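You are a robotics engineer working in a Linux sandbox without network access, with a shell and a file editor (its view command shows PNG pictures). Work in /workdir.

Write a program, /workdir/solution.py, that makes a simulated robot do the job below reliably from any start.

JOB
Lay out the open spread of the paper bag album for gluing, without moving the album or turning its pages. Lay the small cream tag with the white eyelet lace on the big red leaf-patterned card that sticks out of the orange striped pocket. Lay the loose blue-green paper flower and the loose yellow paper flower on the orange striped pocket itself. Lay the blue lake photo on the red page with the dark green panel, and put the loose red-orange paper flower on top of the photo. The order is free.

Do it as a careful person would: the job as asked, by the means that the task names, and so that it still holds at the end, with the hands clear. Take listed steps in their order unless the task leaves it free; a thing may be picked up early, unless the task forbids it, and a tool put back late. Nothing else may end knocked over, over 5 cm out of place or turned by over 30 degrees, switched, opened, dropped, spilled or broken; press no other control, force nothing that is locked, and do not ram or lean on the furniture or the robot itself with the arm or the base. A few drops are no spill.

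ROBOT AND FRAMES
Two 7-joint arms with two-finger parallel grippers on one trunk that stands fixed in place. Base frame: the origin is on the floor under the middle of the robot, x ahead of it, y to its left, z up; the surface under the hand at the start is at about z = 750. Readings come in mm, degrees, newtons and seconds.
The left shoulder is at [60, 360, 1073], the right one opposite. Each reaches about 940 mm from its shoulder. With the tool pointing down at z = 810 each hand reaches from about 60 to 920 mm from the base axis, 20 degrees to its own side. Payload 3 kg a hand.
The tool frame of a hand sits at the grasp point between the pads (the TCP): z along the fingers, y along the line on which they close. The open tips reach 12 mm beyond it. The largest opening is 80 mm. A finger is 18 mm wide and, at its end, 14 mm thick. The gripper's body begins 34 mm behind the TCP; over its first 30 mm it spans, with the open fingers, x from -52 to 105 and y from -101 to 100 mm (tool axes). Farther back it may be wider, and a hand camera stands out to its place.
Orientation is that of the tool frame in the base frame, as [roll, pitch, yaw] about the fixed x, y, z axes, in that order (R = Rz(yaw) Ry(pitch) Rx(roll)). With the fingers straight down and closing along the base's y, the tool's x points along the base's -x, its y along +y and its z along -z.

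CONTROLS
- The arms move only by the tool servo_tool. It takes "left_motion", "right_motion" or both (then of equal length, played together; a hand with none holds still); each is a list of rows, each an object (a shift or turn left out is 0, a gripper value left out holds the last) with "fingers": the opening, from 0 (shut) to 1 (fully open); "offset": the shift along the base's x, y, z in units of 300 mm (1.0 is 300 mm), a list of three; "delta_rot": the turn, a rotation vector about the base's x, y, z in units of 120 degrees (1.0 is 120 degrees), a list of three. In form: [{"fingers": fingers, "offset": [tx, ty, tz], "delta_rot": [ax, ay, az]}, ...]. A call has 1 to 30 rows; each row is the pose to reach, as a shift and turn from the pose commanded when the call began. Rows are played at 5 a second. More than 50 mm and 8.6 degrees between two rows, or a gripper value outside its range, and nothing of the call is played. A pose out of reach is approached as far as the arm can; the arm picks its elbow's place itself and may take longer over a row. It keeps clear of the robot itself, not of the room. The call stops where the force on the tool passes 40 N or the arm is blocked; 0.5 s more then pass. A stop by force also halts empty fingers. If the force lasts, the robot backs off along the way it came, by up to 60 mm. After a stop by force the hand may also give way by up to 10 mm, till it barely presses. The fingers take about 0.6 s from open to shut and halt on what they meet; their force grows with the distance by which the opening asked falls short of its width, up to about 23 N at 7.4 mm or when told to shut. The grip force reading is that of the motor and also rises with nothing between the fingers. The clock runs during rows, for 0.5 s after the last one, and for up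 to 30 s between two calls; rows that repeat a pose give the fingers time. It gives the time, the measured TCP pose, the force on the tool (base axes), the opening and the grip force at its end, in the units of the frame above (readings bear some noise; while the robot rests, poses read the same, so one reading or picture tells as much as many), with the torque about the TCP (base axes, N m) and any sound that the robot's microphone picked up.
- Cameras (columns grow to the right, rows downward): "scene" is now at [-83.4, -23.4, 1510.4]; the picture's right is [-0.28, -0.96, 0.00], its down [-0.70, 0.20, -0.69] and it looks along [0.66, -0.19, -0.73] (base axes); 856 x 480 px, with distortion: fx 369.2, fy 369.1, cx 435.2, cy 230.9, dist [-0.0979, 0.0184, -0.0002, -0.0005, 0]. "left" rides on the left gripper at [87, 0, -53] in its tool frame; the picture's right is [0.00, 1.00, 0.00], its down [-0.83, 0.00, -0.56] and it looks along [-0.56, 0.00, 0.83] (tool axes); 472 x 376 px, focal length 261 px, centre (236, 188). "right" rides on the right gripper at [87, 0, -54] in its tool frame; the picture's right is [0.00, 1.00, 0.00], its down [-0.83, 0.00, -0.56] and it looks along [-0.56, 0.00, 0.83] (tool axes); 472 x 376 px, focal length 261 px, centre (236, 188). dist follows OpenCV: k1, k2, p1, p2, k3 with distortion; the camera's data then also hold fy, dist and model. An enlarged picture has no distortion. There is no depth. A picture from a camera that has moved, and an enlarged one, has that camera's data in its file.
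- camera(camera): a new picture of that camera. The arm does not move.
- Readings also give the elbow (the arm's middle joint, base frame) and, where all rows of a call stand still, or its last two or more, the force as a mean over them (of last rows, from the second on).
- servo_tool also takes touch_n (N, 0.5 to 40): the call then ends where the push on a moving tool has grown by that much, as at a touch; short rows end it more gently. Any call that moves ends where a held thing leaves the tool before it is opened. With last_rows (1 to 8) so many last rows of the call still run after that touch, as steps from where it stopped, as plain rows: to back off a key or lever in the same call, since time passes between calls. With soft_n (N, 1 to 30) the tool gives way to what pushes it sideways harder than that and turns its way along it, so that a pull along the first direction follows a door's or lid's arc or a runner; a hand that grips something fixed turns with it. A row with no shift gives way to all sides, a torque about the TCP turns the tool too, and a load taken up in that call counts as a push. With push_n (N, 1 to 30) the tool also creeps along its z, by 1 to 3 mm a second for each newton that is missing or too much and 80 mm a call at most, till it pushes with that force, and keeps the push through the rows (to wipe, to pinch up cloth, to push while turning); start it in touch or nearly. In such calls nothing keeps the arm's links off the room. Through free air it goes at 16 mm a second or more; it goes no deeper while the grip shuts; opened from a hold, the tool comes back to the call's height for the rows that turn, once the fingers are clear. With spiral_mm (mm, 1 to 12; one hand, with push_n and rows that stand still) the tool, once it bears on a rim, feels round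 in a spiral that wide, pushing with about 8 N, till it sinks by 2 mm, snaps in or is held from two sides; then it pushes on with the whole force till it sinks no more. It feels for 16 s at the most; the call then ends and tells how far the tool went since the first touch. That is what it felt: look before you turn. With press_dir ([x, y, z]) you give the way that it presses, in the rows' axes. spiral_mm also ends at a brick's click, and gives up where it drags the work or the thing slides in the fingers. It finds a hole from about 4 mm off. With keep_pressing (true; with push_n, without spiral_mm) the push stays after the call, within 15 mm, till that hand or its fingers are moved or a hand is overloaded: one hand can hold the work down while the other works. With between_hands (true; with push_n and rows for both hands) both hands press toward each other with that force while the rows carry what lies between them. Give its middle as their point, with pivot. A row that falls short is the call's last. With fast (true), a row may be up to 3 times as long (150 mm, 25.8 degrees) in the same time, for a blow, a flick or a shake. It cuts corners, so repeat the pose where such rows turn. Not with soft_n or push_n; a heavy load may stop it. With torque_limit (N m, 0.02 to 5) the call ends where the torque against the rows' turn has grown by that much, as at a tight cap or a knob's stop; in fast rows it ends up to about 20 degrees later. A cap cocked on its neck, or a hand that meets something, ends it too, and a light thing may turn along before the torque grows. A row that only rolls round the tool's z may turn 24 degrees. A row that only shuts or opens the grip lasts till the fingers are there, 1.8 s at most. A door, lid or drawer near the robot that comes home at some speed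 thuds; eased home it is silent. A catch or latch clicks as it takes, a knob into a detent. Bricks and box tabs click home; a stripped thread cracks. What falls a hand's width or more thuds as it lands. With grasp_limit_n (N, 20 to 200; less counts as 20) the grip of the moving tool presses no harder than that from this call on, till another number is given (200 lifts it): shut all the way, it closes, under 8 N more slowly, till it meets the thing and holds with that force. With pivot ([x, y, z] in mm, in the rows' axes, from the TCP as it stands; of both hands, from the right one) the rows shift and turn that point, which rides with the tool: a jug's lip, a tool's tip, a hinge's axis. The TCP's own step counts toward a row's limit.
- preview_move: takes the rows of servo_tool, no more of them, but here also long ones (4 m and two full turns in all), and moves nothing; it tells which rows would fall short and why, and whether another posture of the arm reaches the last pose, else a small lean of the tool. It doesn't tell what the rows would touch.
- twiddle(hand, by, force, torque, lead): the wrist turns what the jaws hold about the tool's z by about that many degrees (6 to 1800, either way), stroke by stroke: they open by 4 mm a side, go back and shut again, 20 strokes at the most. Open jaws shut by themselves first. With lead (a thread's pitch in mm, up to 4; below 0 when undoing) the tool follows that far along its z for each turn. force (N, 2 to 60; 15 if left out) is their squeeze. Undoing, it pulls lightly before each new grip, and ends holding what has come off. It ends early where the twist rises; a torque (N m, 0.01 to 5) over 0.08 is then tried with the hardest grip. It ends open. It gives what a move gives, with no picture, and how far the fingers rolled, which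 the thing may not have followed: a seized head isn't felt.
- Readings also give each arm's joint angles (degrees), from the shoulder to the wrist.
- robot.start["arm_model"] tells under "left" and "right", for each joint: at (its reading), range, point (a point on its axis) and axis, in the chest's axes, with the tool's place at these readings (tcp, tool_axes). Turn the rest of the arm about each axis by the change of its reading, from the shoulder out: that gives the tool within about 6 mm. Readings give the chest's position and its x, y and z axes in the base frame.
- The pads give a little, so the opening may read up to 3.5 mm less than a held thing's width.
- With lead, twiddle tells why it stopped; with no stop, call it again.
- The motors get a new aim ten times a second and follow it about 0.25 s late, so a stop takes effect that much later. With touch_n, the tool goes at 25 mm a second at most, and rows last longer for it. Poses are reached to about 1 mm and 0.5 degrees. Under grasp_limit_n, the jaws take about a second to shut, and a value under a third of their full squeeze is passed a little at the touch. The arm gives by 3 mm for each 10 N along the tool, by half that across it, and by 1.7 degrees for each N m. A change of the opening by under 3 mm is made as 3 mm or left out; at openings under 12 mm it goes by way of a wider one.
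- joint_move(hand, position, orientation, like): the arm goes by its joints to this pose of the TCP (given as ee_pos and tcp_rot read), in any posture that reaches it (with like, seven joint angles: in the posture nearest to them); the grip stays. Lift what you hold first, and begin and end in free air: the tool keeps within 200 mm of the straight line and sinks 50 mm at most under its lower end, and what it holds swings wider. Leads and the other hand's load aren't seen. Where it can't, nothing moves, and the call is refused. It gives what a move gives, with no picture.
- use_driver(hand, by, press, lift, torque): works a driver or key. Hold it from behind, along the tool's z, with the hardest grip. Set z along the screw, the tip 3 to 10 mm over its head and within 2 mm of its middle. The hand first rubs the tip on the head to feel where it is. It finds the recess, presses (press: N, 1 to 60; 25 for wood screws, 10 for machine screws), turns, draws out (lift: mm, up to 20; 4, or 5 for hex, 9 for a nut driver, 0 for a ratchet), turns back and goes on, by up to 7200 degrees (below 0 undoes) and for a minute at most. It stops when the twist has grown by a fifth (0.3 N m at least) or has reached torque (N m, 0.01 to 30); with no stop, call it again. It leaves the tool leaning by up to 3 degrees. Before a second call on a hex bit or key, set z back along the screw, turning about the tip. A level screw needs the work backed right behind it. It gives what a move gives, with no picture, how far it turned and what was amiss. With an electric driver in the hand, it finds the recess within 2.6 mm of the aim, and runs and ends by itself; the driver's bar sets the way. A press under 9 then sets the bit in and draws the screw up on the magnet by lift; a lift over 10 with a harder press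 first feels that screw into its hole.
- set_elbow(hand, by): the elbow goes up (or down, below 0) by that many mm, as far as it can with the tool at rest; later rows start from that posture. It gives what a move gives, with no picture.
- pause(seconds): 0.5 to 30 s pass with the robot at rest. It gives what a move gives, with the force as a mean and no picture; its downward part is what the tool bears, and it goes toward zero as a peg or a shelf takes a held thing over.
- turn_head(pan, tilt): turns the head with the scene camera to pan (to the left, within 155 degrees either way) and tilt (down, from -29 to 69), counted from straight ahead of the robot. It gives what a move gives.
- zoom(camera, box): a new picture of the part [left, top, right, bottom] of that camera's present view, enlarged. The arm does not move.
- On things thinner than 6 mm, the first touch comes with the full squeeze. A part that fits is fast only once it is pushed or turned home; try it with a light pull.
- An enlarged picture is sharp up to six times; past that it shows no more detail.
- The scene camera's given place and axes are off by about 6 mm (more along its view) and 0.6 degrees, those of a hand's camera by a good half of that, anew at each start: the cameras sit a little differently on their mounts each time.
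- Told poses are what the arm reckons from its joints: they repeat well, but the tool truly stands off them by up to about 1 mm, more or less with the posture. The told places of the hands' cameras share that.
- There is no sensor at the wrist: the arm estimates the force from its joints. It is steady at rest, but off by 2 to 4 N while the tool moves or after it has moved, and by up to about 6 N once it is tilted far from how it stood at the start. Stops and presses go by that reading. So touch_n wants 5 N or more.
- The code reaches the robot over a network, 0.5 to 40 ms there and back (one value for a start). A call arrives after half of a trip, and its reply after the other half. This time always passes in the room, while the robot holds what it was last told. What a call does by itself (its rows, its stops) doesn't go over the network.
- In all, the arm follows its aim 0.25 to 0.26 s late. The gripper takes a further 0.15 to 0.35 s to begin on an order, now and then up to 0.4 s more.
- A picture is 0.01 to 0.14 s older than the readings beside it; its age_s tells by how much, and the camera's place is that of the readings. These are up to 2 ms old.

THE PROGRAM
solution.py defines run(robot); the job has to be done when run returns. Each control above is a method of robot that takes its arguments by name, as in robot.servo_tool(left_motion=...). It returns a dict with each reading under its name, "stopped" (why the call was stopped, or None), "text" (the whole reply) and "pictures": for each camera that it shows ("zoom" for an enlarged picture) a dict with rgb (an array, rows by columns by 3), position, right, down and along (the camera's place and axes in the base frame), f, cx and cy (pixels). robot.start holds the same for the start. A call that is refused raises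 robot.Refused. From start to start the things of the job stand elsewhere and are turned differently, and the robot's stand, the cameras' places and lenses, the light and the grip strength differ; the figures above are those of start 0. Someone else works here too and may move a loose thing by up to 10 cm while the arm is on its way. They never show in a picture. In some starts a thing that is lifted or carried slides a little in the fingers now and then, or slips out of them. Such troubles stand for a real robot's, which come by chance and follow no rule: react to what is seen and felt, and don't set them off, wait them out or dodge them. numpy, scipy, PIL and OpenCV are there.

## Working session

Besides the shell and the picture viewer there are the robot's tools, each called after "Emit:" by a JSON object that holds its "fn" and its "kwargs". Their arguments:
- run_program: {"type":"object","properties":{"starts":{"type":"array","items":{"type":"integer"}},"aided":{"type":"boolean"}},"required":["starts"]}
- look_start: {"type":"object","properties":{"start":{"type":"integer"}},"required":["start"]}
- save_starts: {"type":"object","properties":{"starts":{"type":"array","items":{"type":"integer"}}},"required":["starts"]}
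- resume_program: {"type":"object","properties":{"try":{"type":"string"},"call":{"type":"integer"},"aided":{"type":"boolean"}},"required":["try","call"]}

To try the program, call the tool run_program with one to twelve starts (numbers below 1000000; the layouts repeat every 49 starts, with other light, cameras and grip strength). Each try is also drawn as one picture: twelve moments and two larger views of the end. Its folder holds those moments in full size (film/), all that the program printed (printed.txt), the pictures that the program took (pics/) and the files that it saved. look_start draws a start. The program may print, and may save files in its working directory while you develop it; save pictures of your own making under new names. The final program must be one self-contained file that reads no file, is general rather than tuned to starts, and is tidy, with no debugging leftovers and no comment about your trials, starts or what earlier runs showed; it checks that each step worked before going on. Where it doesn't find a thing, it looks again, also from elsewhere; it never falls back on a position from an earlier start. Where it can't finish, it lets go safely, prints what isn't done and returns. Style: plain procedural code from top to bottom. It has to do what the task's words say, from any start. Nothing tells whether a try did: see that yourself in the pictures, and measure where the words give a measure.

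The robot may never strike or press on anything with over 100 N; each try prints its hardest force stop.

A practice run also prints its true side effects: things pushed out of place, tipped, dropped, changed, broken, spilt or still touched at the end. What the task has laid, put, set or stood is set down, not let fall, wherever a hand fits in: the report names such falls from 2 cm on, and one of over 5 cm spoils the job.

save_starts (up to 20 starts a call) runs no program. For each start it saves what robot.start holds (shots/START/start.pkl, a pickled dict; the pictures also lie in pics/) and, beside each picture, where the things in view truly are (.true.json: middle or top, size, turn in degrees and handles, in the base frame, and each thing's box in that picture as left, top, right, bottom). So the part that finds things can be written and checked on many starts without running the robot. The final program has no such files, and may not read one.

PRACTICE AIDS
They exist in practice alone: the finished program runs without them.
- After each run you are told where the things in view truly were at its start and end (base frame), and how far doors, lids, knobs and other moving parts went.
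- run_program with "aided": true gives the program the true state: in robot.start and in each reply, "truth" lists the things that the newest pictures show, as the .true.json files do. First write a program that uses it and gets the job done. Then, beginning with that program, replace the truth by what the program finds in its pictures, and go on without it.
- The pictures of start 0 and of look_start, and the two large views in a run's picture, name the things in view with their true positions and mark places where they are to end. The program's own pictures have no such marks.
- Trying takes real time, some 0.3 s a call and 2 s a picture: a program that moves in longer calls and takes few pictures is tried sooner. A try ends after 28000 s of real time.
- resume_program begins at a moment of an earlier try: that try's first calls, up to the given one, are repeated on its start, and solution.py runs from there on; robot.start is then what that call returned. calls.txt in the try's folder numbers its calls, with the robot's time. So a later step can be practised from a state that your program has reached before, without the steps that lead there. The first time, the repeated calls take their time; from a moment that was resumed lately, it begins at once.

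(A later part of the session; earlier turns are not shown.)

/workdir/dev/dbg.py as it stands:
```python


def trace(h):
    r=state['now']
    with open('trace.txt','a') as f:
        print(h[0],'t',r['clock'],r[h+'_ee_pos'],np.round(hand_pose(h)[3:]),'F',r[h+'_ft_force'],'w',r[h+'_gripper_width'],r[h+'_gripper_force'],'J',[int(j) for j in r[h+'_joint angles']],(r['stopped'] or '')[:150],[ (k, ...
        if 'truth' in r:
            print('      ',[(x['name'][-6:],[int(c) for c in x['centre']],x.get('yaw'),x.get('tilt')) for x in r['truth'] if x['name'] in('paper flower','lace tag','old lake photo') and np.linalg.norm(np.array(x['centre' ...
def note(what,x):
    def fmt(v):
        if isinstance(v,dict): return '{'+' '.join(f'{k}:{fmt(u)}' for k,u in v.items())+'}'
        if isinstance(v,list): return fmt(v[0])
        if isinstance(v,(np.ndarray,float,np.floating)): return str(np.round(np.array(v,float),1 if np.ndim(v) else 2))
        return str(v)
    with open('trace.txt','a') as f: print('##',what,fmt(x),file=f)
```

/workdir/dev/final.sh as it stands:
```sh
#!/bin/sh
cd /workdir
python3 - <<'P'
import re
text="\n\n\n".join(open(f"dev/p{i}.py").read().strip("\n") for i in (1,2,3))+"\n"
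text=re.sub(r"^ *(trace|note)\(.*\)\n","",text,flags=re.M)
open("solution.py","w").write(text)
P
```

View /workdir/tmp/s.png

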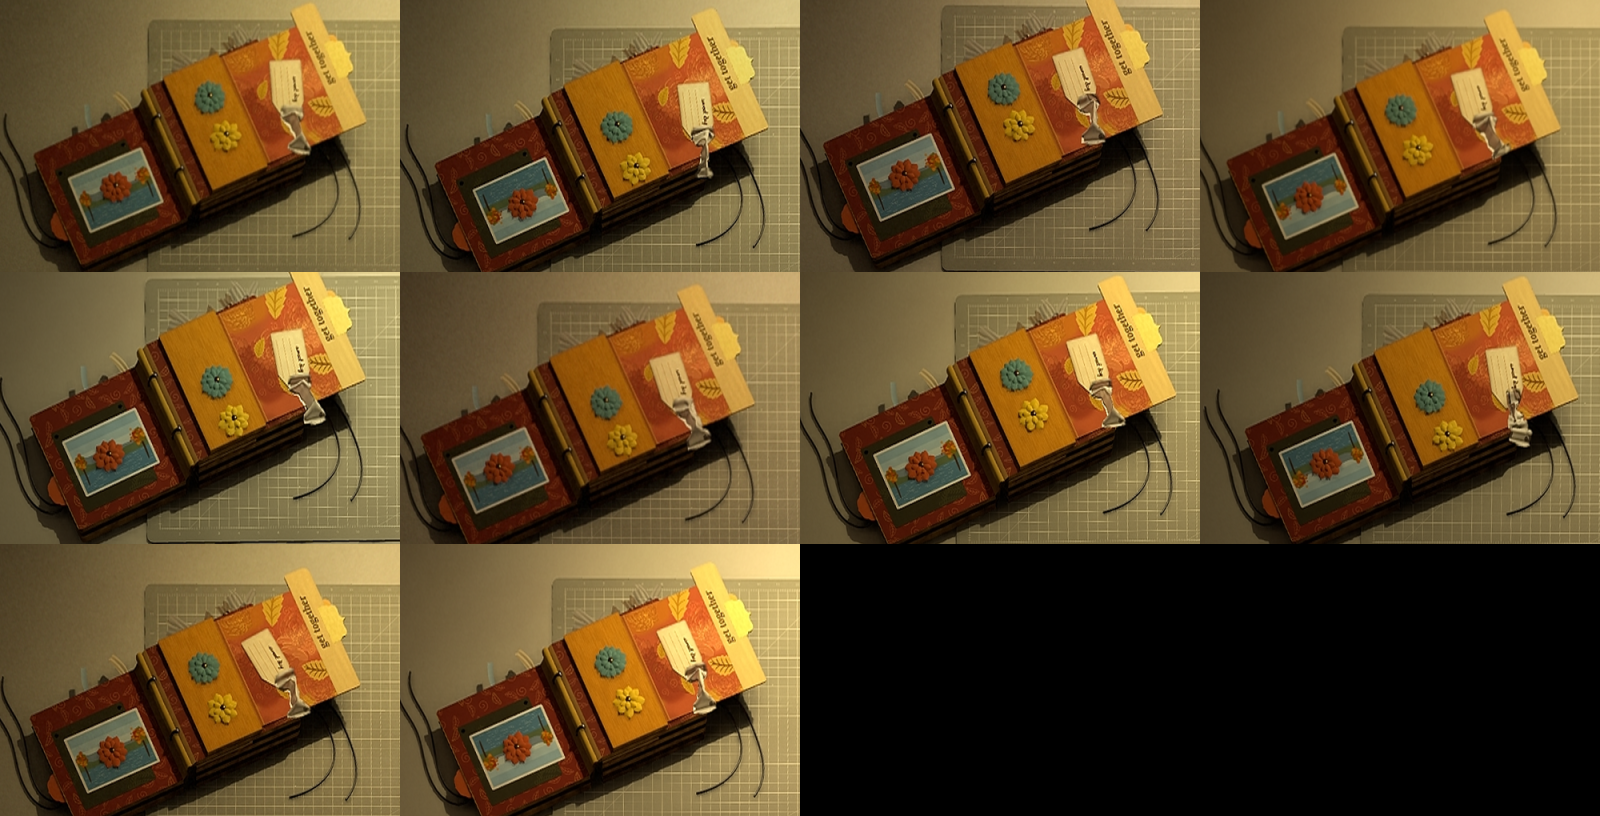

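```bash
cd /workdir && cat > tmp/probe.py <<'E'

def run(robot):
    r=robot.start
    print({k:r[k] for k in r if k.startswith('left_')})
    print(r['text'][:900])
    raise RuntimeError("probe only")
E
cat dev/p1.py dev/p2.py dev/p3.py dev/dbg.py tmp/probe.py > solution.py; ls runs/051_start228/pics | sed -n 1,200p | tr '\n' ' ' | cut -c1-1500
```

```text
000_left.json 000_left.png 000_right.json 000_right.png 000_scene.json 000_scene.png 005_scene.json 005_scene.png 006_zoom.json 006_zoom.png 007_zoom.json 007_zoom.png 008_zoom.json 008_zoom.png 010_right.json 010_right.png 014_left.json 014_left.png 017_left.json 017_left.png 021_right.json 021_right.png 023_right.json 023_right.png 026_zoom.json 026_zoom.png 027_zoom.json 027_zoom.png 028_zoom.json 028_zoom.png 031_right.json 031_right.png 033_right.json 033_right.png 049_zoom.json 049_zoom.png 050_zoom.json 050_zoom.png 051_zoom.json 051_zoom.png 054_right.json 054_right.png 056_right.json 056_right.png 074_zoom.json 074_zoom.png 075_zoom.json 075_zoom.png 076_zoom.json 076_zoom.png 078_left.json 078_left.png 081_left.json 081_left.png 097_zoom.json 097_zoom.png 098_zoom.json 098_zoom.png 099_zoom.json 099_zoom.png 101_left.json 101_left.png 104_left.json 104_left.png 106_left.json 106_left.png 114_zoom.json 114_zoom.png 115_zoom.json 115_zoom.png 116_zoom.json 116_zoom.png 119_left.json 119_left.png 121_left.json 121_left.png 123_left.json 123_left.png 133_left.json 133_left.png 135_left.json 135_left.png 143_left.json 143_left.png 153_left.json 153_left.png 169_zoom.json 169_zoom.png 170_zoom.json 170_zoom.png 171_zoom.json 171_zoom.png 173_right.json 173_right.png 175_right.json 175_right.png 190_zoom.json 190_zoom.png 191_zoom.json 191_zoom.png 192_zoom.json 192_zoom.png 194_right.json 194_right.png 196_right.json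 196_right.png 211_zoom.json 211_zoom.png 212_zoom.json 
```

Emit:
{"fn": "resume_program", "kwargs": {"try": "051_start228", "call": 91}}

```text
start 228: the program crashed; ended at 144 s after 0 calls; force stops 1, the hardest at 40 N; side effects: none; picture: runs/052_start228/film.png
truly, at the start (base frame, mm): paper flower middle [632.0, 226.0, 752.0], turned -173.0 degrees; striped album page middle [810.0, -83.0, 782.0], turned to -0.0 degrees (shut 0.0, open 180.0); lace tag middle [545.0, -329.0, 751.0], turned 41.0 degrees; floral pull-out card middle [854.0, -161.0, 784.0], turned -66.0 degrees; old lake photo middle [446.0, 114.0, 750.0], turned 20.0 degrees; red album page middle [744.0, 63.0, 766.0], turned to 180.5 degrees (shut 0.0, open 180.0); paper flower middle [518.0, 26.0, 752.0], turned -22.0 degrees; paper flower middle [437.0, 9.0, 752.0], turned -176.0 degrees; chipboard card middle [695.0, 295.0, 750.0], turned -87.0 degrees; eyelet lace middle [585.0, -292.0, 754.0], its own corners [[574.0, -320.0, 759.0], [614.0, -289.0, 754.0], [598.0, -264.0, 755.0], [553.0, -298.0, 757.0]], 72% lying open; album tie middle [743.0, 181.0, 752.0]; album tie middle [762.0, 174.0, 752.0]; journal card middle [735.0, 80.0, 766.0], turned 114.0 degrees; chipboard tag middle [685.0, 430.0, 750.0], turned -2.0 degrees; chipboard card middle [790.0, 300.0, 750.0], turned -94.0 degrees; album cover middle [742.0, 63.0, 756.0], turned to 180.5 degrees (shut 0.0, open 180.0)
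truly, at the end (base frame, mm): paper flower middle [829.0, -60.0, 790.0], turned 167.0 degrees; striped album page middle [810.0, -83.0, 782.0], turned to -0.0 degrees (shut 0.0, open 180.0); lace tag middle [545.0, -329.0, 751.0], turned 41.0 degrees; floral pull-out card middle [854.0, -161.0, 784.0], turned -66.0 degrees; old lake photo middle [444.0, 202.0, 750.0], turned 18.0 degrees; red album page middle [744.0, 63.0, 766.0], turned to 180.5 degrees (shut 0.0, open 180.0); paper flower middle [781.0, -81.0, 790.0], turned -41.0 degrees; paper flower middle [501.0, -112.0, 752.0], turned -180.0 degrees; journal card middle [735.0, 80.0, 766.0], turned 114.0 degrees; album cover middle [742.0, 63.0, 756.0], turned to 180.5 degrees (shut 0.0, open 180.0); album tie middle [743.0, 181.0, 752.0]; chipboard card middle [695.0, 295.0, 750.0], turned -87.0 degrees; album tie middle [762.0, 174.0, 752.0]; rubber stamp middle [675.0, -525.0, 764.0], turned -84.0 degrees; chipboard card middle [790.0, 300.0, 750.0], turned -94.0 degrees; chipboard tag middle [685.0, 430.0, 750.0], turned -2.0 degrees
truly, parts that move: striped album page turns from 0 (shut) to 180 (open) degrees: -0 at the start, -0 to -0 on the way, -0 at the end; red album page turns from 0 (shut) to 180 (open) degrees: 180.5 at the start, 180.5 to 180.5 on the way, 180.5 at the end; album cover turns from 0 (shut) to 180 (open) degrees: 180.5 at the start, 180.5 to 180.5 on the way, 180.5 at the end; embosser crank turns from 0 (shut) to 1800 (open) degrees: 0 at the start, 0 to 0 on the way, 0 at the end; olive album page turns from 0 (shut) to 180 (open) degrees: -0 at the start, -0 to -0 on the way, -0 at the end; brown album page turns from 0 (shut) to 180 (open) degrees: -0 at the start, -0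 to -0 on the way, -0 at the end
{'left_ee_pos': [447.6, 110.8, 762.3], 'left_tcp_rot': [-179.8, -0.1, 108.0], 'left_ft_force': [1.0, -0.4, -0.7], 'left_wrist_torque': [0.19, 0.17, -0.25], 'left_gripper_width': 64.4, 'left_gripper_force': 0.0, 'left_joint angles': [31.2, 24.8, 1.2, 142.3, -1.7, 13.1, -38.0], 'left_elbow': [236.1, 251.0, 1325.0]}
clock: 143.8
left_ee_pos: [447.6, 110.8, 762.3]
left_tcp_rot: [-179.8, -0.1, 108.0]
left_ft_force: [1.0, -0.4, -0.7]
left_wrist_torque: [0.19, 0.17, -0.25]
left_gripper_width: 64.4
left_gripper_force: 0.0
left_joint angles: [31.2, 24.8, 1.2, 142.3, -1.7, 13.1, -38.0]
left_elbow: [236.1, 251.0, 1325.0]
right_ee_pos: [400.1, -540.0, 1020.1]
right_tcp_rot: [179.9, 0.0, 155.1]
right_ft_force: [-1.4, 0.4, 1.7]
right_wrist_torque: [0.06, -0.28, 0.03]
right_gripper_width: 46.2
right_gripper_force: 0.2
right_joint angles: [-27.6, -25.0, -0.3, 152.3, -0.1, 52.7, -2.9]
right_elbow: [8.0, -333.1, 1394.0]
left joints allow a turn about the tool's z of: [220.0, -200.0]
chest position: [-0.2, -0.2, 1072.9]
chest axes: [[1.0, 0.0, 0.0001], [0.0, 1.0, 0.0001], [-0.0001, -0.0001, 1.0]]
head pan, tilt: [-0.1, 48.0]
stops so far: 1, the hardest at 40 N
stopped in row 6 (left hand): the force on the tool pa
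Traceback (most recent call last):
  File "solution.py", line 1113, in run
    raise RuntimeError("probe only")
RuntimeError: probe only
```

```bash
cd /workdir && sh dev/final.sh && cmp solution.py tmp/final_c.py && echo same
```

```text
same
```

Emit:
{"fn": "run_program", "kwargs": {"starts": [343,344,345,346,349,350,351,353,355,357,358]}}

```text
start 343: the program ran to its end; ended at 262 s after 146 calls; force stops 0; side effects: none; picture: runs/053_start343/film.png
truly, at the start (base frame, mm): paper flower middle [489.0, 13.0, 752.0], turned -59.0 degrees; striped album page middle [810.0, -83.0, 782.0], turned to -0.0 degrees (shut 0.0, open 180.0); lace tag middle [601.0, -426.0, 751.0], turned 179.0 degrees; floral pull-out card middle [854.0, -161.0, 784.0], turned -66.0 degrees; old lake photo middle [595.0, 125.0, 750.0], turned 76.0 degrees; red album page middle [744.0, 63.0, 766.0], turned to 180.5 degrees (shut 0.0, open 180.0); paper flower middle [427.0, -152.0, 752.0], turned 84.0 degrees; paper flower middle [508.0, -178.0, 752.0], turned 166.0 degrees; eyelet lace middle [547.0, -427.0, 754.0], its own corners [[574.0, -413.0, 759.0], [523.0, -409.0, 754.0], [519.0, -439.0, 755.0], [574.0, -443.0, 757.0]], 72% lying open; rubber stamp middle [675.0, -525.0, 764.0], turned -84.0 degrees; chipboard card middle [695.0, 295.0, 750.0], turned -87.0 degrees; album tie middle [743.0, 181.0, 752.0]; journal card middle [735.0, 80.0, 766.0], turned 114.0 degrees; album tie middle [762.0, 174.0, 752.0]; rubber stamp middle [735.0, -522.0, 764.0], turned -95.0 degrees; album cover middle [742.0, 63.0, 756.0], turned to 180.5 degrees (shut 0.0, open 180.0)
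truly, at the end (base frame, mm): paper flower middle [828.0, -63.0, 790.0], turned -79.0 degrees; striped album page middle [810.0, -83.0, 782.0], turned to -0.0 degrees (shut 0.0, open 180.0); lace tag middle [835.0, -139.0, 786.0], turned -148.0 degrees; floral pull-out card middle [853.0, -161.0, 784.0], turned -66.0 degrees; old lake photo middle [738.0, 56.0, 769.0], turned -67.0 degrees; red album page middle [744.0, 63.0, 766.0], turned to 180.5 degrees (shut 0.0, open 180.0); paper flower middle [785.0, -82.0, 790.0], turned 76.0 degrees; paper flower middle [739.0, 57.0, 772.0], turned -146.0 degrees; colored pencil middle [485.0, 684.0, 753.0], turned -117.0 degrees; colored pencil middle [498.0, 751.0, 753.0], turned -103.0 degrees; rubber stamp middle [675.0, -525.0, 764.0], turned -84.0 degrees; colored pencil middle [505.0, 795.0, 753.0], turned -97.0 degrees; torn blotted tag middle [678.0, 565.0, 750.0], turned -76.0 degrees; chipboard tag middle [685.0, 430.0, 750.0], turned -2.0 degrees; embosser crank middle [698.0, -790.0, 867.0], turned to 0.0 degrees (shut 0.0, open 1800.0); rubber stamp middle [735.0, -522.0, 764.0], turned -95.0 degrees
truly, parts that move: striped album page turns from 0 (shut) to 180 (open) degrees: -0 at the start, -0 to -0 on the way, -0 at the end; red album page turns from 0 (shut) to 180 (open) degrees: 180.5 at the start, 180.5 to 180.5 on the way, 180.5 at the end; album cover turns from 0 (shut) to 180 (open) degrees: 180.5 at the start, 180.5 to 180.5 on the way, 180.5 at the end; embosser crank turns from 0 (shut) to 1800 (open) degrees: 0 at the start, 0 to 0 on the way, 0 at the end; olive album page turns from 0 (shut) to 180 (open) degrees: -0 at the start, -0 to -0 on the way, -0 at the end; brown album page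 turns from 0 (shut) to 180 (open) degrees: -0 at the start, -0 to -0 on the way, -0 at the end
All five things lie in their places.

start 344: the program ran to its end; ended at 321 s after 179 calls; force stops 0; side effects: none; picture: runs/053_start344/film.png
truly, at the start (base frame, mm): paper flower middle [559.0, 253.0, 752.0], turned -42.0 degrees; striped album page middle [860.0, 17.0, 782.0], turned to -0.0 degrees (shut 0.0, open 180.0); lace tag middle [531.0, -368.0, 751.0], turned -160.0 degrees; floral pull-out card middle [904.0, -61.0, 784.0], turned -66.0 degrees; old lake photo middle [577.0, 408.0, 750.0], turned -12.0 degrees; red album page middle [794.0, 163.0, 766.0], turned to 180.5 degrees (shut 0.0, open 180.0); paper flower middle [538.0, -173.0, 752.0], turned 158.0 degrees; paper flower middle [580.0, 164.0, 752.0], turned 120.0 degrees; rubber stamp middle [725.0, -425.0, 764.0], turned -84.0 degrees; chipboard card middle [745.0, 395.0, 750.0], turned -87.0 degrees; journal card middle [785.0, 180.0, 766.0], turned 114.0 degrees; eyelet lace middle [482.0, -389.0, 754.0], its own corners [[501.0, -367.0, 759.0], [453.0, -382.0, 754.0], [459.0, -411.0, 755.0], [513.0, -395.0, 757.0]], 72% lying open; album tie middle [793.0, 281.0, 752.0]; rubber stamp middle [785.0, -422.0, 764.0], turned -95.0 degrees; album cover middle [792.0, 163.0, 756.0], turned to 180.5 degrees (shut 0.0, open 180.0); album tie middle [809.0, -107.0, 753.0]
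truly, at the end (base frame, mm): paper flower middle [848.0, 26.0, 790.0], turned -32.0 degrees; striped album page middle [860.0, 17.0, 782.0], turned to -0.0 degrees (shut 0.0, open 180.0); lace tag middle [879.0, -75.0, 785.0], turned -160.0 degrees; floral pull-out card middle [903.0, -61.0, 784.0], turned -66.0 degrees; old lake photo middle [788.0, 157.0, 769.0], turned -66.0 degrees; red album page middle [794.0, 163.0, 766.0], turned to 180.5 degrees (shut 0.0, open 180.0); paper flower middle [802.0, 5.0, 790.0], turned 163.0 degrees; paper flower middle [788.0, 156.0, 772.0], turned 141.0 degrees; colored pencil middle [535.0, 784.0, 753.0], turned -117.0 degrees; chipboard offcut middle [542.0, -798.0, 752.0], turned -42.0 degrees; chipboard offcut middle [540.0, -800.0, 750.0], turned -78.0 degrees; embosser crank middle [748.0, -690.0, 867.0], turned to 0.0 degrees (shut 0.0, open 1800.0); chipboard offcut middle [552.0, -808.0, 751.0], turned -112.0 degrees; rubber stamp middle [725.0, -425.0, 764.0], turned -84.0 degrees; chipboard tag middle [735.0, 530.0, 750.0], turned -2.0 degrees; colored pencil middle [548.0, 851.0, 753.0], turned -103.0 degrees
truly, parts that move: striped album page turns from 0 (shut) to 180 (open) degrees: -0 at the start, -0 to -0 on the way, -0 at the end; red album page turns from 0 (shut) to 180 (open) degrees: 180.5 at the start, 180.5 to 180.5 on the way, 180.5 at the end; album cover turns from 0 (shut) to 180 (open) degrees: 180.5 at the start, 179.1 to 180.5 on the way, 180.5 at the end; embosser crank turns from 0 (shut) to 1800 (open) degrees: 0 at the start, 0 to 0 on the way, 0 at the end; olive album page turns from 0 (shut) to 180 (open) degrees: -0 at the start, -0 to -0 on the way, -0 at the end; brown album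 page turns from 0 (shut) to 180 (open) degrees: -0 at the start, -0 to -0 on the way, -0 at the end; embosser pressure plate turns from 0 (shut) to 105 (open) degrees: -0 at the start, -0 to -0 on the way, -0 at the end; top drawer pedestal drawer slides from 0 (shut) to 455 (open) mm: 0 at the start, 0 to 0 on the way, 0 at the end
All five things lie in their places.

start 345: the program ran to its end; ended at 273 s after 151 calls; force stops 0; side effects: none; picture: runs/053_start345/film.png
truly, at the start (base frame, mm): paper flower middle [622.0, 61.0, 752.0], turned -69.0 degrees; striped album page middle [810.0, -83.0, 782.0], turned to -0.0 degrees (shut 0.0, open 180.0); lace tag middle [497.0, -121.0, 751.0], turned -108.0 degrees; floral pull-out card middle [854.0, -162.0, 784.0], turned -66.0 degrees; old lake photo middle [426.0, -6.0, 750.0], turned -53.0 degrees; red album page middle [744.0, 63.0, 766.0], turned to 180.5 degrees (shut 0.0, open 180.0); paper flower middle [518.0, -264.0, 752.0], turned -15.0 degrees; paper flower middle [596.0, -87.0, 752.0], turned -55.0 degrees; eyelet lace middle [483.0, -173.0, 754.0], its own corners [[478.0, -144.0, 759.0], [459.0, -191.0, 754.0], [486.0, -204.0, 755.0], [506.0, -152.0, 757.0]], 72% lying open; journal card middle [735.0, 79.0, 766.0], turned 114.0 degrees; album tie middle [743.0, 181.0, 752.0]; chipboard card middle [695.0, 295.0, 750.0], turned -87.0 degrees; album cover middle [742.0, 63.0, 756.0], turned to 180.5 degrees (shut 0.0, open 180.0); album tie middle [762.0, 173.0, 752.0]; album tie middle [759.0, -207.0, 753.0]; rubber stamp middle [675.0, -525.0, 764.0], turned -84.0 degrees
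truly, at the end (base frame, mm): paper flower middle [820.0, -61.0, 790.0], turned -70.0 degrees; striped album page middle [810.0, -83.0, 782.0], turned to -0.0 degrees (shut 0.0, open 180.0); lace tag middle [836.0, -143.0, 786.0], turned -167.0 degrees; floral pull-out card middle [854.0, -160.0, 784.0], turned -66.0 degrees; old lake photo middle [736.0, 56.0, 769.0], turned -66.0 degrees; red album page middle [743.0, 62.0, 766.0], turned to 180.5 degrees (shut 0.0, open 180.0); paper flower middle [770.0, -83.0, 790.0], turned -5.0 degrees; paper flower middle [732.0, 55.0, 772.0], turned -50.0 degrees; colored pencil middle [485.0, 684.0, 753.0], turned -117.0 degrees; colored pencil middle [498.0, 751.0, 753.0], turned -103.0 degrees; rubber stamp middle [675.0, -525.0, 764.0], turned -84.0 degrees; colored pencil middle [506.0, 794.0, 753.0], turned -97.0 degrees; torn blotted tag middle [678.0, 565.0, 750.0], turned -76.0 degrees; chipboard tag middle [685.0, 430.0, 750.0], turned -2.0 degrees; embosser crank middle [697.0, -790.0, 867.0], turned to 0.0 degrees (shut 0.0, open 1800.0); rubber stamp middle [735.0, -522.0, 764.0], turned -95.0 degrees
truly, parts that move: striped album page turns from 0 (shut) to 180 (open) degrees: -0 at the start, -0 to -0 on the way, -0 at the end; red album page turns from 0 (shut) to 180 (open) degrees: 180.5 at the start, 180.5 to 180.5 on the way, 180.5 at the end; album cover turns from 0 (shut) to 180 (open) degrees: 180.5 at the start, 179.8 to 180.5 on the way, 180.5 at the end; embosser crank turns from 0 (shut) to 1800 (open) degrees: 0 at the start, 0 to 0 on the way, 0 at the end; olive album page turns from 0 (shut) to 180 (open) degrees: -0 at the start, -0 to -0 on the way, -0 at the end; brown album page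 turns from 0 (shut) to 180 (open) degrees: -0 at the start, -0 to -0 on the way, -0 at the end
All five things lie in their places.

start 346: the program ran to its end; ended at 309 s after 168 calls; force stops 0; side effects: none; picture: runs/053_start346/film.png
truly, at the start (base frame, mm): paper flower middle [620.0, 312.0, 752.0], turned 21.0 degrees; striped album page middle [810.0, 17.0, 782.0], turned to -0.0 degrees (shut 0.0, open 180.0); lace tag middle [443.0, -278.0, 751.0], turned 132.0 degrees; floral pull-out card middle [854.0, -61.0, 784.0], turned -66.0 degrees; old lake photo middle [501.0, 514.0, 750.0], turned 39.0 degrees; red album page middle [744.0, 163.0, 766.0], turned to 180.5 degrees (shut 0.0, open 180.0); paper flower middle [594.0, 10.0, 752.0], turned 95.0 degrees; paper flower middle [480.0, 98.0, 752.0], turned 36.0 degrees; album tie middle [759.0, -107.0, 753.0]; album tie middle [778.0, -130.0, 753.0]; eyelet lace middle [405.0, -240.0, 754.0], its own corners [[433.0, -250.0, 759.0], [402.0, -211.0, 754.0], [377.0, -228.0, 755.0], [412.0, -271.0, 757.0]], 72% lying open; grid craft mat middle [809.0, -129.0, 751.0], turned -90.0 degrees; olive album page middle [807.0, 17.0, 773.0], turned to -0.0 degrees (shut 0.0, open 180.0); brown album page middle [808.0, 17.0, 764.0], turned to -0.0 degrees (shut 0.0, open 180.0); paper bag album middle [806.0, 20.0, 767.0], turned -66.0 degrees; chipboard card middle [695.0, 395.0, 750.0], turned -87.0 degrees
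truly, at the end (base frame, mm): paper flower middle [827.0, 40.0, 790.0], turned 25.0 degrees; striped album page middle [810.0, 17.0, 782.0], turned to -0.0 degrees (shut 0.0, open 180.0); lace tag middle [836.0, -36.0, 786.0], turned -149.0 degrees; floral pull-out card middle [853.0, -59.0, 784.0], turned -66.0 degrees; old lake photo middle [740.0, 160.0, 769.0], turned -66.0 degrees; red album page middle [744.0, 162.0, 766.0], turned to 180.5 degrees (shut 0.0, open 180.0); paper flower middle [783.0, 21.0, 790.0], turned 127.0 degrees; paper flower middle [743.0, 162.0, 772.0], turned 68.0 degrees; embosser crank middle [698.0, -690.0, 867.0], turned to 0.0 degrees (shut 0.0, open 1800.0); colored pencil middle [485.0, 784.0, 753.0], turned -117.0 degrees; chipboard offcut middle [492.0, -798.0, 752.0], turned -42.0 degrees; chipboard offcut middle [490.0, -800.0, 750.0], turned -78.0 degrees; chipboard tag middle [685.0, 530.0, 750.0], turned -2.0 degrees; rubber stamp middle [675.0, -425.0, 764.0], turned -84.0 degrees; chipboard offcut middle [502.0, -808.0, 751.0], turned -112.0 degrees; torn blotted tag middle [678.0, 665.0, 750.0], turned -76.0 degrees
truly, parts that move: striped album page turns from 0 (shut) to 180 (open) degrees: -0 at the start, -0 to -0 on the way, -0 at the end; red album page turns from 0 (shut) to 180 (open) degrees: 180.5 at the start, 180.5 to 180.5 on the way, 180.5 at the end; olive album page turns from 0 (shut) to 180 (open) degrees: -0 at the start, -0 to -0 on the way, -0 at the end; brown album page turns from 0 (shut) to 180 (open) degrees: -0 at the start, -0 to -0 on the way, -0 at the end; embosser crank turns from 0 (shut) to 1800 (open) degrees: 0 at the start, 0 to 0 on the way, 0 at the end; album cover turns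 from 0 (shut) to 180 (open) degrees: 180.5 at the start, 179.7 to 180.5 on the way, 180.5 at the end
All five things lie in their places.

start 349: the program ran to its end; ended at 345 s after 193 calls; force stops 0; side effects: none; picture: runs/053_start349/film.png
truly, at the start (base frame, mm): paper flower middle [651.0, 251.0, 752.0], turned -51.0 degrees; striped album page middle [860.0, -33.0, 782.0], turned to -0.0 degrees (shut 0.0, open 180.0); lace tag middle [452.0, -77.0, 751.0], turned 107.0 degrees; floral pull-out card middle [904.0, -112.0, 784.0], turned -66.0 degrees; old lake photo middle [508.0, 292.0, 750.0], turned 99.0 degrees; red album page middle [794.0, 113.0, 766.0], turned to 180.5 degrees (shut 0.0, open 180.0); paper flower middle [498.0, -209.0, 752.0], turned -32.0 degrees; paper flower middle [544.0, 17.0, 752.0], turned -62.0 degrees; album tie middle [809.0, -157.0, 753.0]; album tie middle [828.0, -180.0, 753.0]; eyelet lace middle [434.0, -26.0, 754.0], its own corners [[455.0, -47.0, 759.0], [443.0, 2.0, 754.0], [413.0, -3.0, 755.0], [427.0, -57.0, 757.0]], 72% lying open; grid craft mat middle [859.0, -179.0, 751.0], turned -90.0 degrees; chipboard card middle [745.0, 345.0, 750.0], turned -87.0 degrees; olive album page middle [857.0, -33.0, 773.0], turned to -0.0 degrees (shut 0.0, open 180.0); rubber stamp middle [725.0, -475.0, 764.0], turned -84.0 degrees; brown album page middle [858.0, -33.0, 764.0], turned to -0.0 degrees (shut 0.0, open 180.0)
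truly, at the end (base frame, mm): paper flower middle [867.0, -22.0, 790.0], turned -83.0 degrees; striped album page middle [860.0, -33.0, 782.0], turned to -0.0 degrees (shut 0.0, open 180.0); lace tag middle [874.0, -96.0, 786.0], turned -153.0 degrees; floral pull-out card middle [904.0, -111.0, 784.0], turned -66.0 degrees; old lake photo middle [793.0, 109.0, 769.0], turned 113.0 degrees; red album page middle [794.0, 113.0, 766.0], turned to 180.5 degrees (shut 0.0, open 180.0); paper flower middle [828.0, -39.0, 790.0], turned -27.0 degrees; paper flower middle [800.0, 106.0, 772.0], turned -28.0 degrees; colored pencil middle [535.0, 734.0, 753.0], turned -117.0 degrees; colored pencil middle [548.0, 801.0, 753.0], turned -103.0 degrees; rubber stamp middle [725.0, -475.0, 764.0], turned -84.0 degrees; embosser crank middle [747.0, -740.0, 867.0], turned to 0.0 degrees (shut 0.0, open 1800.0); torn blotted tag middle [728.0, 615.0, 750.0], turned -76.0 degrees; chipboard offcut middle [542.0, -848.0, 752.0], turned -42.0 degrees; chipboard tag middle [735.0, 480.0, 750.0], turned -2.0 degrees; chipboard offcut middle [540.0, -850.0, 750.0], turned -78.0 degrees
truly, parts that move: striped album page turns from 0 (shut) to 180 (open) degrees: -0 at the start, -0 to -0 on the way, -0 at the end; red album page turns from 0 (shut) to 180 (open) degrees: 180.5 at the start, 180.5 to 180.5 on the way, 180.5 at the end; olive album page turns from 0 (shut) to 180 (open) degrees: -0 at the start, -0 to -0 on the way, -0 at the end; brown album page turns from 0 (shut) to 180 (open) degrees: -0 at the start, -0 to -0 on the way, -0 at the end; album cover turns from 0 (shut) to 180 (open) degrees: 180.5 at the start, 180.2 to 180.5 on the way, 180.5 at the end; embosser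 crank turns from 0 (shut) to 1800 (open) degrees: 0 at the start, 0 to 0 on the way, 0 at the end
All five things lie in their places.

start 350: the program ran to its end; ended at 509 s after 332 calls; force stops 1, the hardest at 40 N; side effects: paper flower was let fall 3 cm into its place; picture: runs/053_start350/film.png
truly, at the start (base frame, mm): paper flower middle [418.0, 229.0, 752.0], turned 29.0 degrees; striped album page middle [810.0, 17.0, 782.0], turned to -0.0 degrees (shut 0.0, open 180.0); lace tag middle [472.0, -440.0, 751.0], turned 142.0 degrees; floral pull-out card middle [854.0, -62.0, 784.0], turned -66.0 degrees; old lake photo middle [418.0, 377.0, 750.0], turned -148.0 degrees; red album page middle [744.0, 163.0, 766.0], turned to 180.5 degrees (shut 0.0, open 180.0); paper flower middle [458.0, 13.0, 752.0], turned -101.0 degrees; paper flower middle [581.0, -105.0, 752.0], turned 163.0 degrees; chipboard card middle [695.0, 395.0, 750.0], turned -87.0 degrees; album tie middle [743.0, 281.0, 752.0]; journal card middle [735.0, 179.0, 766.0], turned 114.0 degrees; album tie middle [762.0, 273.0, 752.0]; album cover middle [742.0, 163.0, 756.0], turned to 180.5 degrees (shut 0.0, open 180.0); eyelet lace middle [428.0, -409.0, 754.0], its own corners [[457.0, -414.0, 759.0], [419.0, -381.0, 754.0], [398.0, -402.0, 755.0], [440.0, -439.0, 757.0]], 72% lying open; album tie middle [759.0, -107.0, 753.0]; chipboard tag middle [685.0, 530.0, 750.0], turned -2.0 degrees
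truly, at the end (base frame, mm): paper flower middle [755.0, 92.0, 779.0], turned 10.0 degrees; striped album page middle [817.0, 12.0, 782.0], turned to -0.0 degrees (shut 0.0, open 180.0); lace tag middle [840.0, -53.0, 786.0], turned -158.0 degrees; floral pull-out card middle [862.0, -62.0, 784.0], turned -65.0 degrees; old lake photo middle [735.0, 156.0, 769.0], turned 114.0 degrees; red album page middle [745.0, 155.0, 766.0], turned to 180.5 degrees (shut 0.0, open 180.0); paper flower middle [822.0, 37.0, 790.0], turned -61.0 degrees; paper flower middle [581.0, -105.0, 752.0], turned 163.0 degrees; embosser crank middle [697.0, -690.0, 867.0], turned to 0.0 degrees (shut 0.0, open 1800.0); colored pencil middle [485.0, 784.0, 753.0], turned -117.0 degrees; chipboard offcut middle [492.0, -798.0, 752.0], turned -42.0 degrees; chipboard offcut middle [490.0, -800.0, 750.0], turned -78.0 degrees; rubber stamp middle [675.0, -425.0, 764.0], turned -84.0 degrees; chipboard tag middle [685.0, 530.0, 750.0], turned -2.0 degrees; chipboard offcut middle [502.0, -808.0, 751.0], turned -112.0 degrees; torn blotted tag middle [678.0, 665.0, 750.0], turned -76.0 degrees
truly, parts that move: striped album page turns from 0 (shut) to 180 (open) degrees: -0 at the start, -0 to -0 on the way, -0 at the end; red album page turns from 0 (shut) to 180 (open) degrees: 180.5 at the start, 180.5 to 180.5 on the way, 180.5 at the end; album cover turns from 0 (shut) to 180 (open) degrees: 180.5 at the start, 179.4 to 180.5 on the way, 180.3 at the end; embosser crank turns from 0 (shut) to 1800 (open) degrees: 0 at the start, 0 to 0 on the way, 0 at the end; olive album page turns from 0 (shut) to 180 (open) degrees: -0 at the start, -0 to -0 on the way, -0 at the end; brown album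 page turns from 0 (shut) to 180 (open) degrees: -0 at the start, -0 to -0 on the way, -0 at the end; top drawer pedestal drawer slides from 0 (shut) to 455 (open) mm: 0 at the start, 0 to 0 on the way, 0 at the end
blue-green flower: it slipped out of the fingers
blue-green flower: the fingers did not catch it
blue-green flower: something lies under the left hand
blue-green flower: something lies under the left hand
blue-green flower: something lies under the left hand
blue-green flower: it is no longer where the left hand can take it
blue-green flower: it is no longer where the left hand can take it
blue-green flower: it is no longer where the left hand can take it
blue-green flower: it is no longer where the left hand can take it
blue-green flower: it is no longer where the left hand can take it
Not done: blue-green flower, photo, red-orange flower

start 351: the program ran to its end; ended at 279 s after 150 calls; force stops 0; side effects: none; picture: runs/053_start351/film.png
truly, at the start (base frame, mm): paper flower middle [436.0, -25.0, 752.0], turned 162.0 degrees; striped album page middle [810.0, -33.0, 782.0], turned to -0.0 degrees (shut 0.0, open 180.0); lace tag middle [442.0, -165.0, 751.0], turned 149.0 degrees; floral pull-out card middle [854.0, -112.0, 784.0], turned -66.0 degrees; old lake photo middle [494.0, 435.0, 750.0], turned -150.0 degrees; red album page middle [744.0, 113.0, 766.0], turned to 180.5 degrees (shut 0.0, open 180.0); paper flower middle [507.0, 34.0, 752.0], turned 162.0 degrees; paper flower middle [434.0, -86.0, 752.0], turned 129.0 degrees; chipboard card middle [695.0, 345.0, 750.0], turned -87.0 degrees; album tie middle [743.0, 231.0, 752.0]; journal card middle [735.0, 129.0, 766.0], turned 114.0 degrees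; album tie middle [762.0, 223.0, 752.0]; album cover middle [742.0, 113.0, 756.0], turned to 180.5 degrees (shut 0.0, open 180.0); album tie middle [759.0, -157.0, 753.0]; album tie middle [778.0, -180.0, 753.0]; grid craft mat middle [809.0, -179.0, 751.0], turned -90.0 degrees
truly, at the end (base frame, mm): paper flower middle [822.0, -12.0, 790.0], turned 144.0 degrees; striped album page middle [810.0, -33.0, 782.0], turned to -0.0 degrees (shut 0.0, open 180.0); lace tag middle [842.0, -104.0, 788.0], turned -167.0 degrees; floral pull-out card middle [854.0, -111.0, 784.0], turned -66.0 degrees; old lake photo middle [738.0, 108.0, 769.0], turned 115.0 degrees; red album page middle [744.0, 113.0, 766.0], turned to 180.5 degrees (shut 0.0, open 180.0); paper flower middle [775.0, -34.0, 790.0], turned 146.0 degrees; paper flower middle [737.0, 107.0, 772.0], turned -138.0 degrees; colored pencil middle [485.0, 734.0, 753.0], turned -117.0 degrees; rubber stamp middle [675.0, -475.0, 764.0], turned -84.0 degrees; colored pencil middle [498.0, 801.0, 753.0], turned -103.0 degrees; embosser crank middle [697.0, -740.0, 867.0], turned to 0.0 degrees (shut 0.0, open 1800.0); torn blotted tag middle [678.0, 615.0, 750.0], turned -76.0 degrees; chipboard tag middle [685.0, 480.0, 750.0], turned -2.0 degrees; chipboard offcut middle [492.0, -848.0, 752.0], turned -42.0 degrees; colored pencil middle [506.0, 844.0, 753.0], turned -97.0 degrees
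truly, parts that move: striped album page turns from 0 (shut) to 180 (open) degrees: -0 at the start, -0 to -0 on the way, -0 at the end; red album page turns from 0 (shut) to 180 (open) degrees: 180.5 at the start, 180.5 to 180.5 on the way, 180.5 at the end; album cover turns from 0 (shut) to 180 (open) degrees: 180.5 at the start, 179.8 to 180.5 on the way, 180.5 at the end; embosser crank turns from 0 (shut) to 1800 (open) degrees: 0 at the start, 0 to 0 on the way, 0 at the end; olive album page turns from 0 (shut) to 180 (open) degrees: -0 at the start, -0 to -0 on the way, -0 at the end; brown album page turns from 0 (shut) to 180 (open) degrees: -0 at the start, -0 to -0 on the way, -0 at the end
All five things lie in their places.

start 353: the program ran to its end; ended at 266 s after 154 calls; force stops 0; side effects: none; picture: runs/053_start353/film.png
truly, at the start (base frame, mm): paper flower middle [513.0, 209.0, 752.0], turned -11.0 degrees; striped album page middle [810.0, -33.0, 782.0], turned to -0.0 degrees (shut 0.0, open 180.0); lace tag middle [554.0, -298.0, 751.0], turned -76.0 degrees; floral pull-out card middle [854.0, -112.0, 784.0], turned -66.0 degrees; old lake photo middle [461.0, 60.0, 750.0], turned -167.0 degrees; red album page middle [744.0, 113.0, 766.0], turned to 180.5 degrees (shut 0.0, open 180.0); paper flower middle [562.0, -177.0, 752.0], turned 52.0 degrees; paper flower middle [451.0, -106.0, 752.0], turned -111.0 degrees; eyelet lace middle [569.0, -350.0, 754.0], its own corners [[549.0, -327.0, 759.0], [558.0, -377.0, 754.0], [588.0, -374.0, 755.0], [578.0, -319.0, 757.0]], 72% lying open; journal card middle [735.0, 129.0, 766.0], turned 114.0 degrees; album cover middle [742.0, 113.0, 756.0],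 turned to 180.5 degrees (shut 0.0, open 180.0); album tie middle [743.0, 231.0, 752.0]; album tie middle [762.0, 223.0, 752.0]; rubber stamp middle [675.0, -475.0, 764.0], turned -84.0 degrees; chipboard card middle [695.0, 345.0, 750.0], turned -87.0 degrees; album tie middle [759.0, -157.0, 753.0]
truly, at the end (base frame, mm): paper flower middle [827.0, -10.0, 790.0], turned -39.0 degrees; striped album page middle [810.0, -33.0, 782.0], turned to -0.0 degrees (shut 0.0, open 180.0); lace tag middle [842.0, -93.0, 786.0], turned -159.0 degrees; floral pull-out card middle [854.0, -111.0, 784.0], turned -66.0 degrees; old lake photo middle [739.0, 111.0, 769.0], turned 113.0 degrees; red album page middle [743.0, 113.0, 766.0], turned to 180.5 degrees (shut 0.0, open 180.0); paper flower middle [783.0, -29.0, 790.0], turned 60.0 degrees; paper flower middle [742.0, 112.0, 772.0], turned -74.0 degrees; colored pencil middle [485.0, 734.0, 753.0], turned -117.0 degrees; rubber stamp middle [675.0, -475.0, 764.0], turned -84.0 degrees; colored pencil middle [498.0, 801.0, 753.0], turned -103.0 degrees; embosser crank middle [697.0, -740.0, 867.0], turned to 0.0 degrees (shut 0.0, open 1800.0); torn blotted tag middle [678.0, 615.0, 750.0], turned -76.0 degrees; chipboard tag middle [685.0, 480.0, 750.0], turned -2.0 degrees; chipboard offcut middle [492.0, -848.0, 752.0], turned -42.0 degrees; colored pencil middle [506.0, 844.0, 753.0], turned -97.0 degrees
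truly, parts that move: striped album page turns from 0 (shut) to 180 (open) degrees: -0 at the start, -0 to -0 on the way, -0 at the end; red album page turns from 0 (shut) to 180 (open) degrees: 180.5 at the start, 180.5 to 180.5 on the way, 180.5 at the end; album cover turns from 0 (shut) to 180 (open) degrees: 180.5 at the start, 179.9 to 180.5 on the way, 180.5 at the end; embosser crank turns from 0 (shut) to 1800 (open) degrees: 0 at the start, 0 to 0 on the way, 0 at the end; olive album page turns from 0 (shut) to 180 (open) degrees: -0 at the start, -0 to -0 on the way, -0 at the end; brown album page turns from 0 (shut) to 180 (open) degrees: -0 at the start, -0 to -0 on the way, -0 at the end
All five things lie in their places.

start 355: the program ran to its end; ended at 282 s after 151 calls; force stops 0; side effects: none; picture: runs/053_start355/film.png
truly, at the start (base frame, mm): paper flower middle [642.0, 26.0, 752.0], turned -66.0 degrees; striped album page middle [860.0, -33.0, 782.0], turned to -0.0 degrees (shut 0.0, open 180.0); lace tag middle [510.0, -10.0, 751.0], turned 169.0 degrees; floral pull-out card middle [904.0, -112.0, 784.0], turned -66.0 degrees; old lake photo middle [556.0, 457.0, 750.0], turned 23.0 degrees; red album page middle [794.0, 113.0, 766.0], turned to 180.5 degrees (shut 0.0, open 180.0); paper flower middle [495.0, -332.0, 752.0], turned 102.0 degrees; paper flower middle [607.0, 133.0, 752.0], turned -107.0 degrees; eyelet lace middle [456.0, -2.0, 754.0], its own corners [[485.0, 7.0, 759.0], [436.0, 19.0, 754.0], [426.0, -9.0, 755.0], [480.0, -23.0, 757.0]], 72% lying open; chipboard card middle [745.0, 345.0, 750.0], turned -87.0 degrees; journal card middle [785.0, 129.0, 766.0], turned 114.0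 degrees; album tie middle [793.0, 231.0, 752.0]; album cover middle [792.0, 113.0, 756.0], turned to 180.5 degrees (shut 0.0, open 180.0); album tie middle [812.0, 223.0, 752.0]; chipboard card middle [840.0, 350.0, 750.0], turned -94.0 degrees; chipboard tag middle [735.0, 480.0, 750.0], turned -2.0 degrees
truly, at the end (base frame, mm): paper flower middle [846.0, -26.0, 790.0], turned -77.0 degrees; striped album page middle [860.0, -33.0, 782.0], turned to -0.0 degrees (shut 0.0, open 180.0); lace tag middle [874.0, -117.0, 785.0], turned -160.0 degrees; floral pull-out card middle [904.0, -112.0, 784.0], turned -66.0 degrees; old lake photo middle [788.0, 109.0, 769.0], turned -67.0 degrees; red album page middle [794.0, 113.0, 766.0], turned to 180.5 degrees (shut 0.0, open 180.0); paper flower middle [796.0, -46.0, 790.0], turned 122.0 degrees; paper flower middle [787.0, 108.0, 772.0], turned -87.0 degrees; colored pencil middle [535.0, 734.0, 753.0], turned -117.0 degrees; colored pencil middle [548.0, 801.0, 753.0], turned -103.0 degrees; rubber stamp middle [725.0, -475.0, 764.0], turned -84.0 degrees; embosser crank middle [747.0, -740.0, 867.0], turned to 0.0 degrees (shut 0.0, open 1800.0); torn blotted tag middle [728.0, 615.0, 750.0], turned -76.0 degrees; chipboard offcut middle [542.0, -848.0, 752.0], turned -42.0 degrees; colored pencil middle [556.0, 844.0, 753.0], turned -97.0 degrees; chipboard offcut middle [540.0, -850.0, 750.0], turned -78.0 degrees
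truly, parts that move: striped album page turns from 0 (shut) to 180 (open) degrees: -0 at the start, -0 to -0 on the way, -0 at the end; red album page turns from 0 (shut) to 180 (open) degrees: 180.5 at the start, 180.5 to 180.5 on the way, 180.5 at the end; album cover turns from 0 (shut) to 180 (open) degrees: 180.5 at the start, 179.9 to 180.5 on the way, 180.5 at the end; embosser crank turns from 0 (shut) to 1800 (open) degrees: 0 at the start, 0 to 0 on the way, 0 at the end; olive album page turns from 0 (shut) to 180 (open) degrees: -0 at the start, -0 to -0 on the way, -0 at the end; brown album page turns from 0 (shut) to 180 (open) degrees: -0 at the start, -0 to -0 on the way, -0 at the end; hole punch lever turns from 0 (shut) to 22 (open) degrees: -0 at the start, -0 to -0 on the way, -0 at the end
All five things lie in their places.

start 357: the program ran to its end; ended at 284 s after 151 calls; force stops 0; side effects: none; picture: runs/053_start357/film.png
truly, at the start (base frame, mm): paper flower middle [657.0, 326.0, 752.0], turned 165.0 degrees; striped album page middle [860.0, 17.0, 782.0], turned to -0.0 degrees (shut 0.0, open 180.0); lace tag middle [572.0, -279.0, 751.0], turned -1.0 degrees; floral pull-out card middle [904.0, -61.0, 784.0], turned -66.0 degrees; old lake photo middle [461.0, 289.0, 750.0], turned -71.0 degrees; red album page middle [794.0, 163.0, 766.0], turned to 180.5 degrees (shut 0.0, open 180.0); paper flower middle [571.0, -78.0, 752.0], turned 100.0 degrees; paper flower middle [664.0, -9.0, 752.0], turned -78.0 degrees; eyelet lace middle [626.0, -277.0, 754.0], its own corners [[599.0, -291.0, 759.0], [650.0, -295.0, 754.0], [654.0, -265.0, 755.0], [598.0, -261.0, 757.0]], 72% lying open;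 journal card middle [785.0, 180.0, 766.0], turned 114.0 degrees; rubber stamp middle [725.0, -425.0, 764.0], turned -84.0 degrees; album cover middle [792.0, 163.0, 756.0], turned to 180.5 degrees (shut 0.0, open 180.0); album tie middle [793.0, 281.0, 752.0]; album tie middle [809.0, -107.0, 753.0]; chipboard card middle [745.0, 395.0, 750.0], turned -87.0 degrees; album tie middle [812.0, 274.0, 752.0]
truly, at the end (base frame, mm): paper flower middle [849.0, 27.0, 790.0], turned 167.0 degrees; striped album page middle [860.0, 17.0, 782.0], turned to -0.0 degrees (shut 0.0, open 180.0); lace tag middle [874.0, -51.0, 786.0], turned -163.0 degrees; floral pull-out card middle [904.0, -61.0, 784.0], turned -66.0 degrees; old lake photo middle [787.0, 160.0, 769.0], turned -67.0 degrees; red album page middle [793.0, 163.0, 766.0], turned to 180.5 degrees (shut 0.0, open 180.0); paper flower middle [804.0, 7.0, 790.0], turned 98.0 degrees; paper flower middle [788.0, 163.0, 772.0], turned -48.0 degrees; colored pencil middle [535.0, 784.0, 753.0], turned -117.0 degrees; chipboard offcut middle [542.0, -798.0, 752.0], turned -42.0 degrees; chipboard offcut middle [540.0, -800.0, 750.0], turned -78.0 degrees; chipboard offcut middle [552.0, -808.0, 751.0], turned -112.0 degrees; embosser crank middle [748.0, -690.0, 867.0], turned to 0.0 degrees (shut 0.0, open 1800.0); rubber stamp middle [725.0, -425.0, 764.0], turned -84.0 degrees; chipboard tag middle [735.0, 530.0, 750.0], turned -2.0 degrees; colored pencil middle [548.0, 851.0, 753.0], turned -103.0 degrees
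truly, parts that move: striped album page turns from 0 (shut) to 180 (open) degrees: -0 at the start, -0 to -0 on the way, -0 at the end; red album page turns from 0 (shut) to 180 (open) degrees: 180.5 at the start, 180.5 to 180.5 on the way, 180.5 at the end; album cover turns from 0 (shut) to 180 (open) degrees: 180.5 at the start, 179.2 to 180.5 on the way, 180.5 at the end; embosser crank turns from 0 (shut) to 1800 (open) degrees: 0 at the start, 0 to 0 on the way, 0 at the end; olive album page turns from 0 (shut) to 180 (open) degrees: -0 at the start, -0 to -0 on the way, -0 at the end; brown album page turns from 0 (shut) to 180 (open) degrees: -0 at the start, -0 to -0 on the way, -0 at the end
All five things lie in their places.

start 358: the program ran to its end; ended at 270 s after 150 calls; force stops 0; side effects: none; picture: runs/053_start358/film.png
truly, at the start (base frame, mm): paper flower middle [446.0, 5.0, 752.0], turned 134.0 degrees; striped album page middle [860.0, -33.0, 782.0], turned to -0.0 degrees (shut 0.0, open 180.0); lace tag middle [497.0, -147.0, 751.0], turned 62.0 degrees; floral pull-out card middle [904.0, -112.0, 784.0], turned -66.0 degrees; old lake photo middle [588.0, 250.0, 750.0], turned 56.0 degrees; red album page middle [794.0, 113.0, 766.0], turned to 180.5 degrees (shut 0.0, open 180.0); paper flower middle [643.0, -140.0, 752.0], turned 129.0 degrees; paper flower middle [630.0, -250.0, 752.0], turned 105.0 degrees; eyelet lace middle [520.0, -98.0, 754.0], its own corners [[520.0, -128.0, 759.0], [547.0, -85.0, 754.0], [523.0, -67.0, 755.0], [493.0, -115.0, 757.0]], 72% lying open; chipboard card middle [745.0, 345.0, 750.0], turned -87.0 degrees; album tie middle [793.0, 231.0, 752.0]; journal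 card middle [785.0, 129.0, 766.0], turned 114.0 degrees; album tie middle [812.0, 223.0, 752.0]; album cover middle [792.0, 113.0, 756.0], turned to 180.5 degrees (shut 0.0, open 180.0); chipboard card middle [840.0, 350.0, 750.0], turned -94.0 degrees; chipboard tag middle [735.0, 480.0, 750.0], turned -2.0 degrees
truly, at the end (base frame, mm): paper flower middle [843.0, -23.0, 790.0], turned 113.0 degrees; striped album page middle [860.0, -33.0, 782.0], turned to -0.0 degrees (shut 0.0, open 180.0); lace tag middle [870.0, -113.0, 785.0], turned -170.0 degrees; floral pull-out card middle [903.0, -111.0, 784.0], turned -66.0 degrees; old lake photo middle [786.0, 108.0, 769.0], turned -66.0 degrees; red album page middle [793.0, 113.0, 766.0], turned to 180.5 degrees (shut 0.0, open 180.0); paper flower middle [795.0, -44.0, 790.0], turned 131.0 degrees; paper flower middle [782.0, 110.0, 772.0], turned 128.0 degrees; colored pencil middle [535.0, 734.0, 753.0], turned -117.0 degrees; colored pencil middle [548.0, 801.0, 753.0], turned -103.0 degrees; rubber stamp middle [725.0, -475.0, 764.0], turned -84.0 degrees; embosser crank middle [747.0, -740.0, 867.0], turned to 0.0 degrees (shut 0.0, open 1800.0); torn blotted tag middle [728.0, 615.0, 750.0], turned -76.0 degrees; chipboard offcut middle [542.0, -848.0, 752.0], turned -42.0 degrees; colored pencil middle [556.0, 844.0, 753.0], turned -97.0 degrees; chipboard tag middle [735.0, 480.0, 750.0], turned -2.0 degrees
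truly, parts that move: striped album page turns from 0 (shut) to 180 (open) degrees: -0 at the start, -0 to -0 on the way, -0 at the end; red album page turns from 0 (shut) to 180 (open) degrees: 180.5 at the start, 180.5 to 180.5 on the way, 180.5 at the end; album cover turns from 0 (shut) to 180 (open) degrees: 180.5 at the start, 179.5 to 180.5 on the way, 180.5 at the end; embosser crank turns from 0 (shut) to 1800 (open) degrees: 0 at the start, 0 to 0 on the way, 0 at the end; olive album page turns from 0 (shut) to 180 (open) degrees: -0 at the start, -0 to -0 on the way, -0 at the end; brown album page turns from 0 (shut) to 180 (open) degrees: -0 at the start, -0 to -0 on the way, -0 at the end
All five things lie in their places.
```

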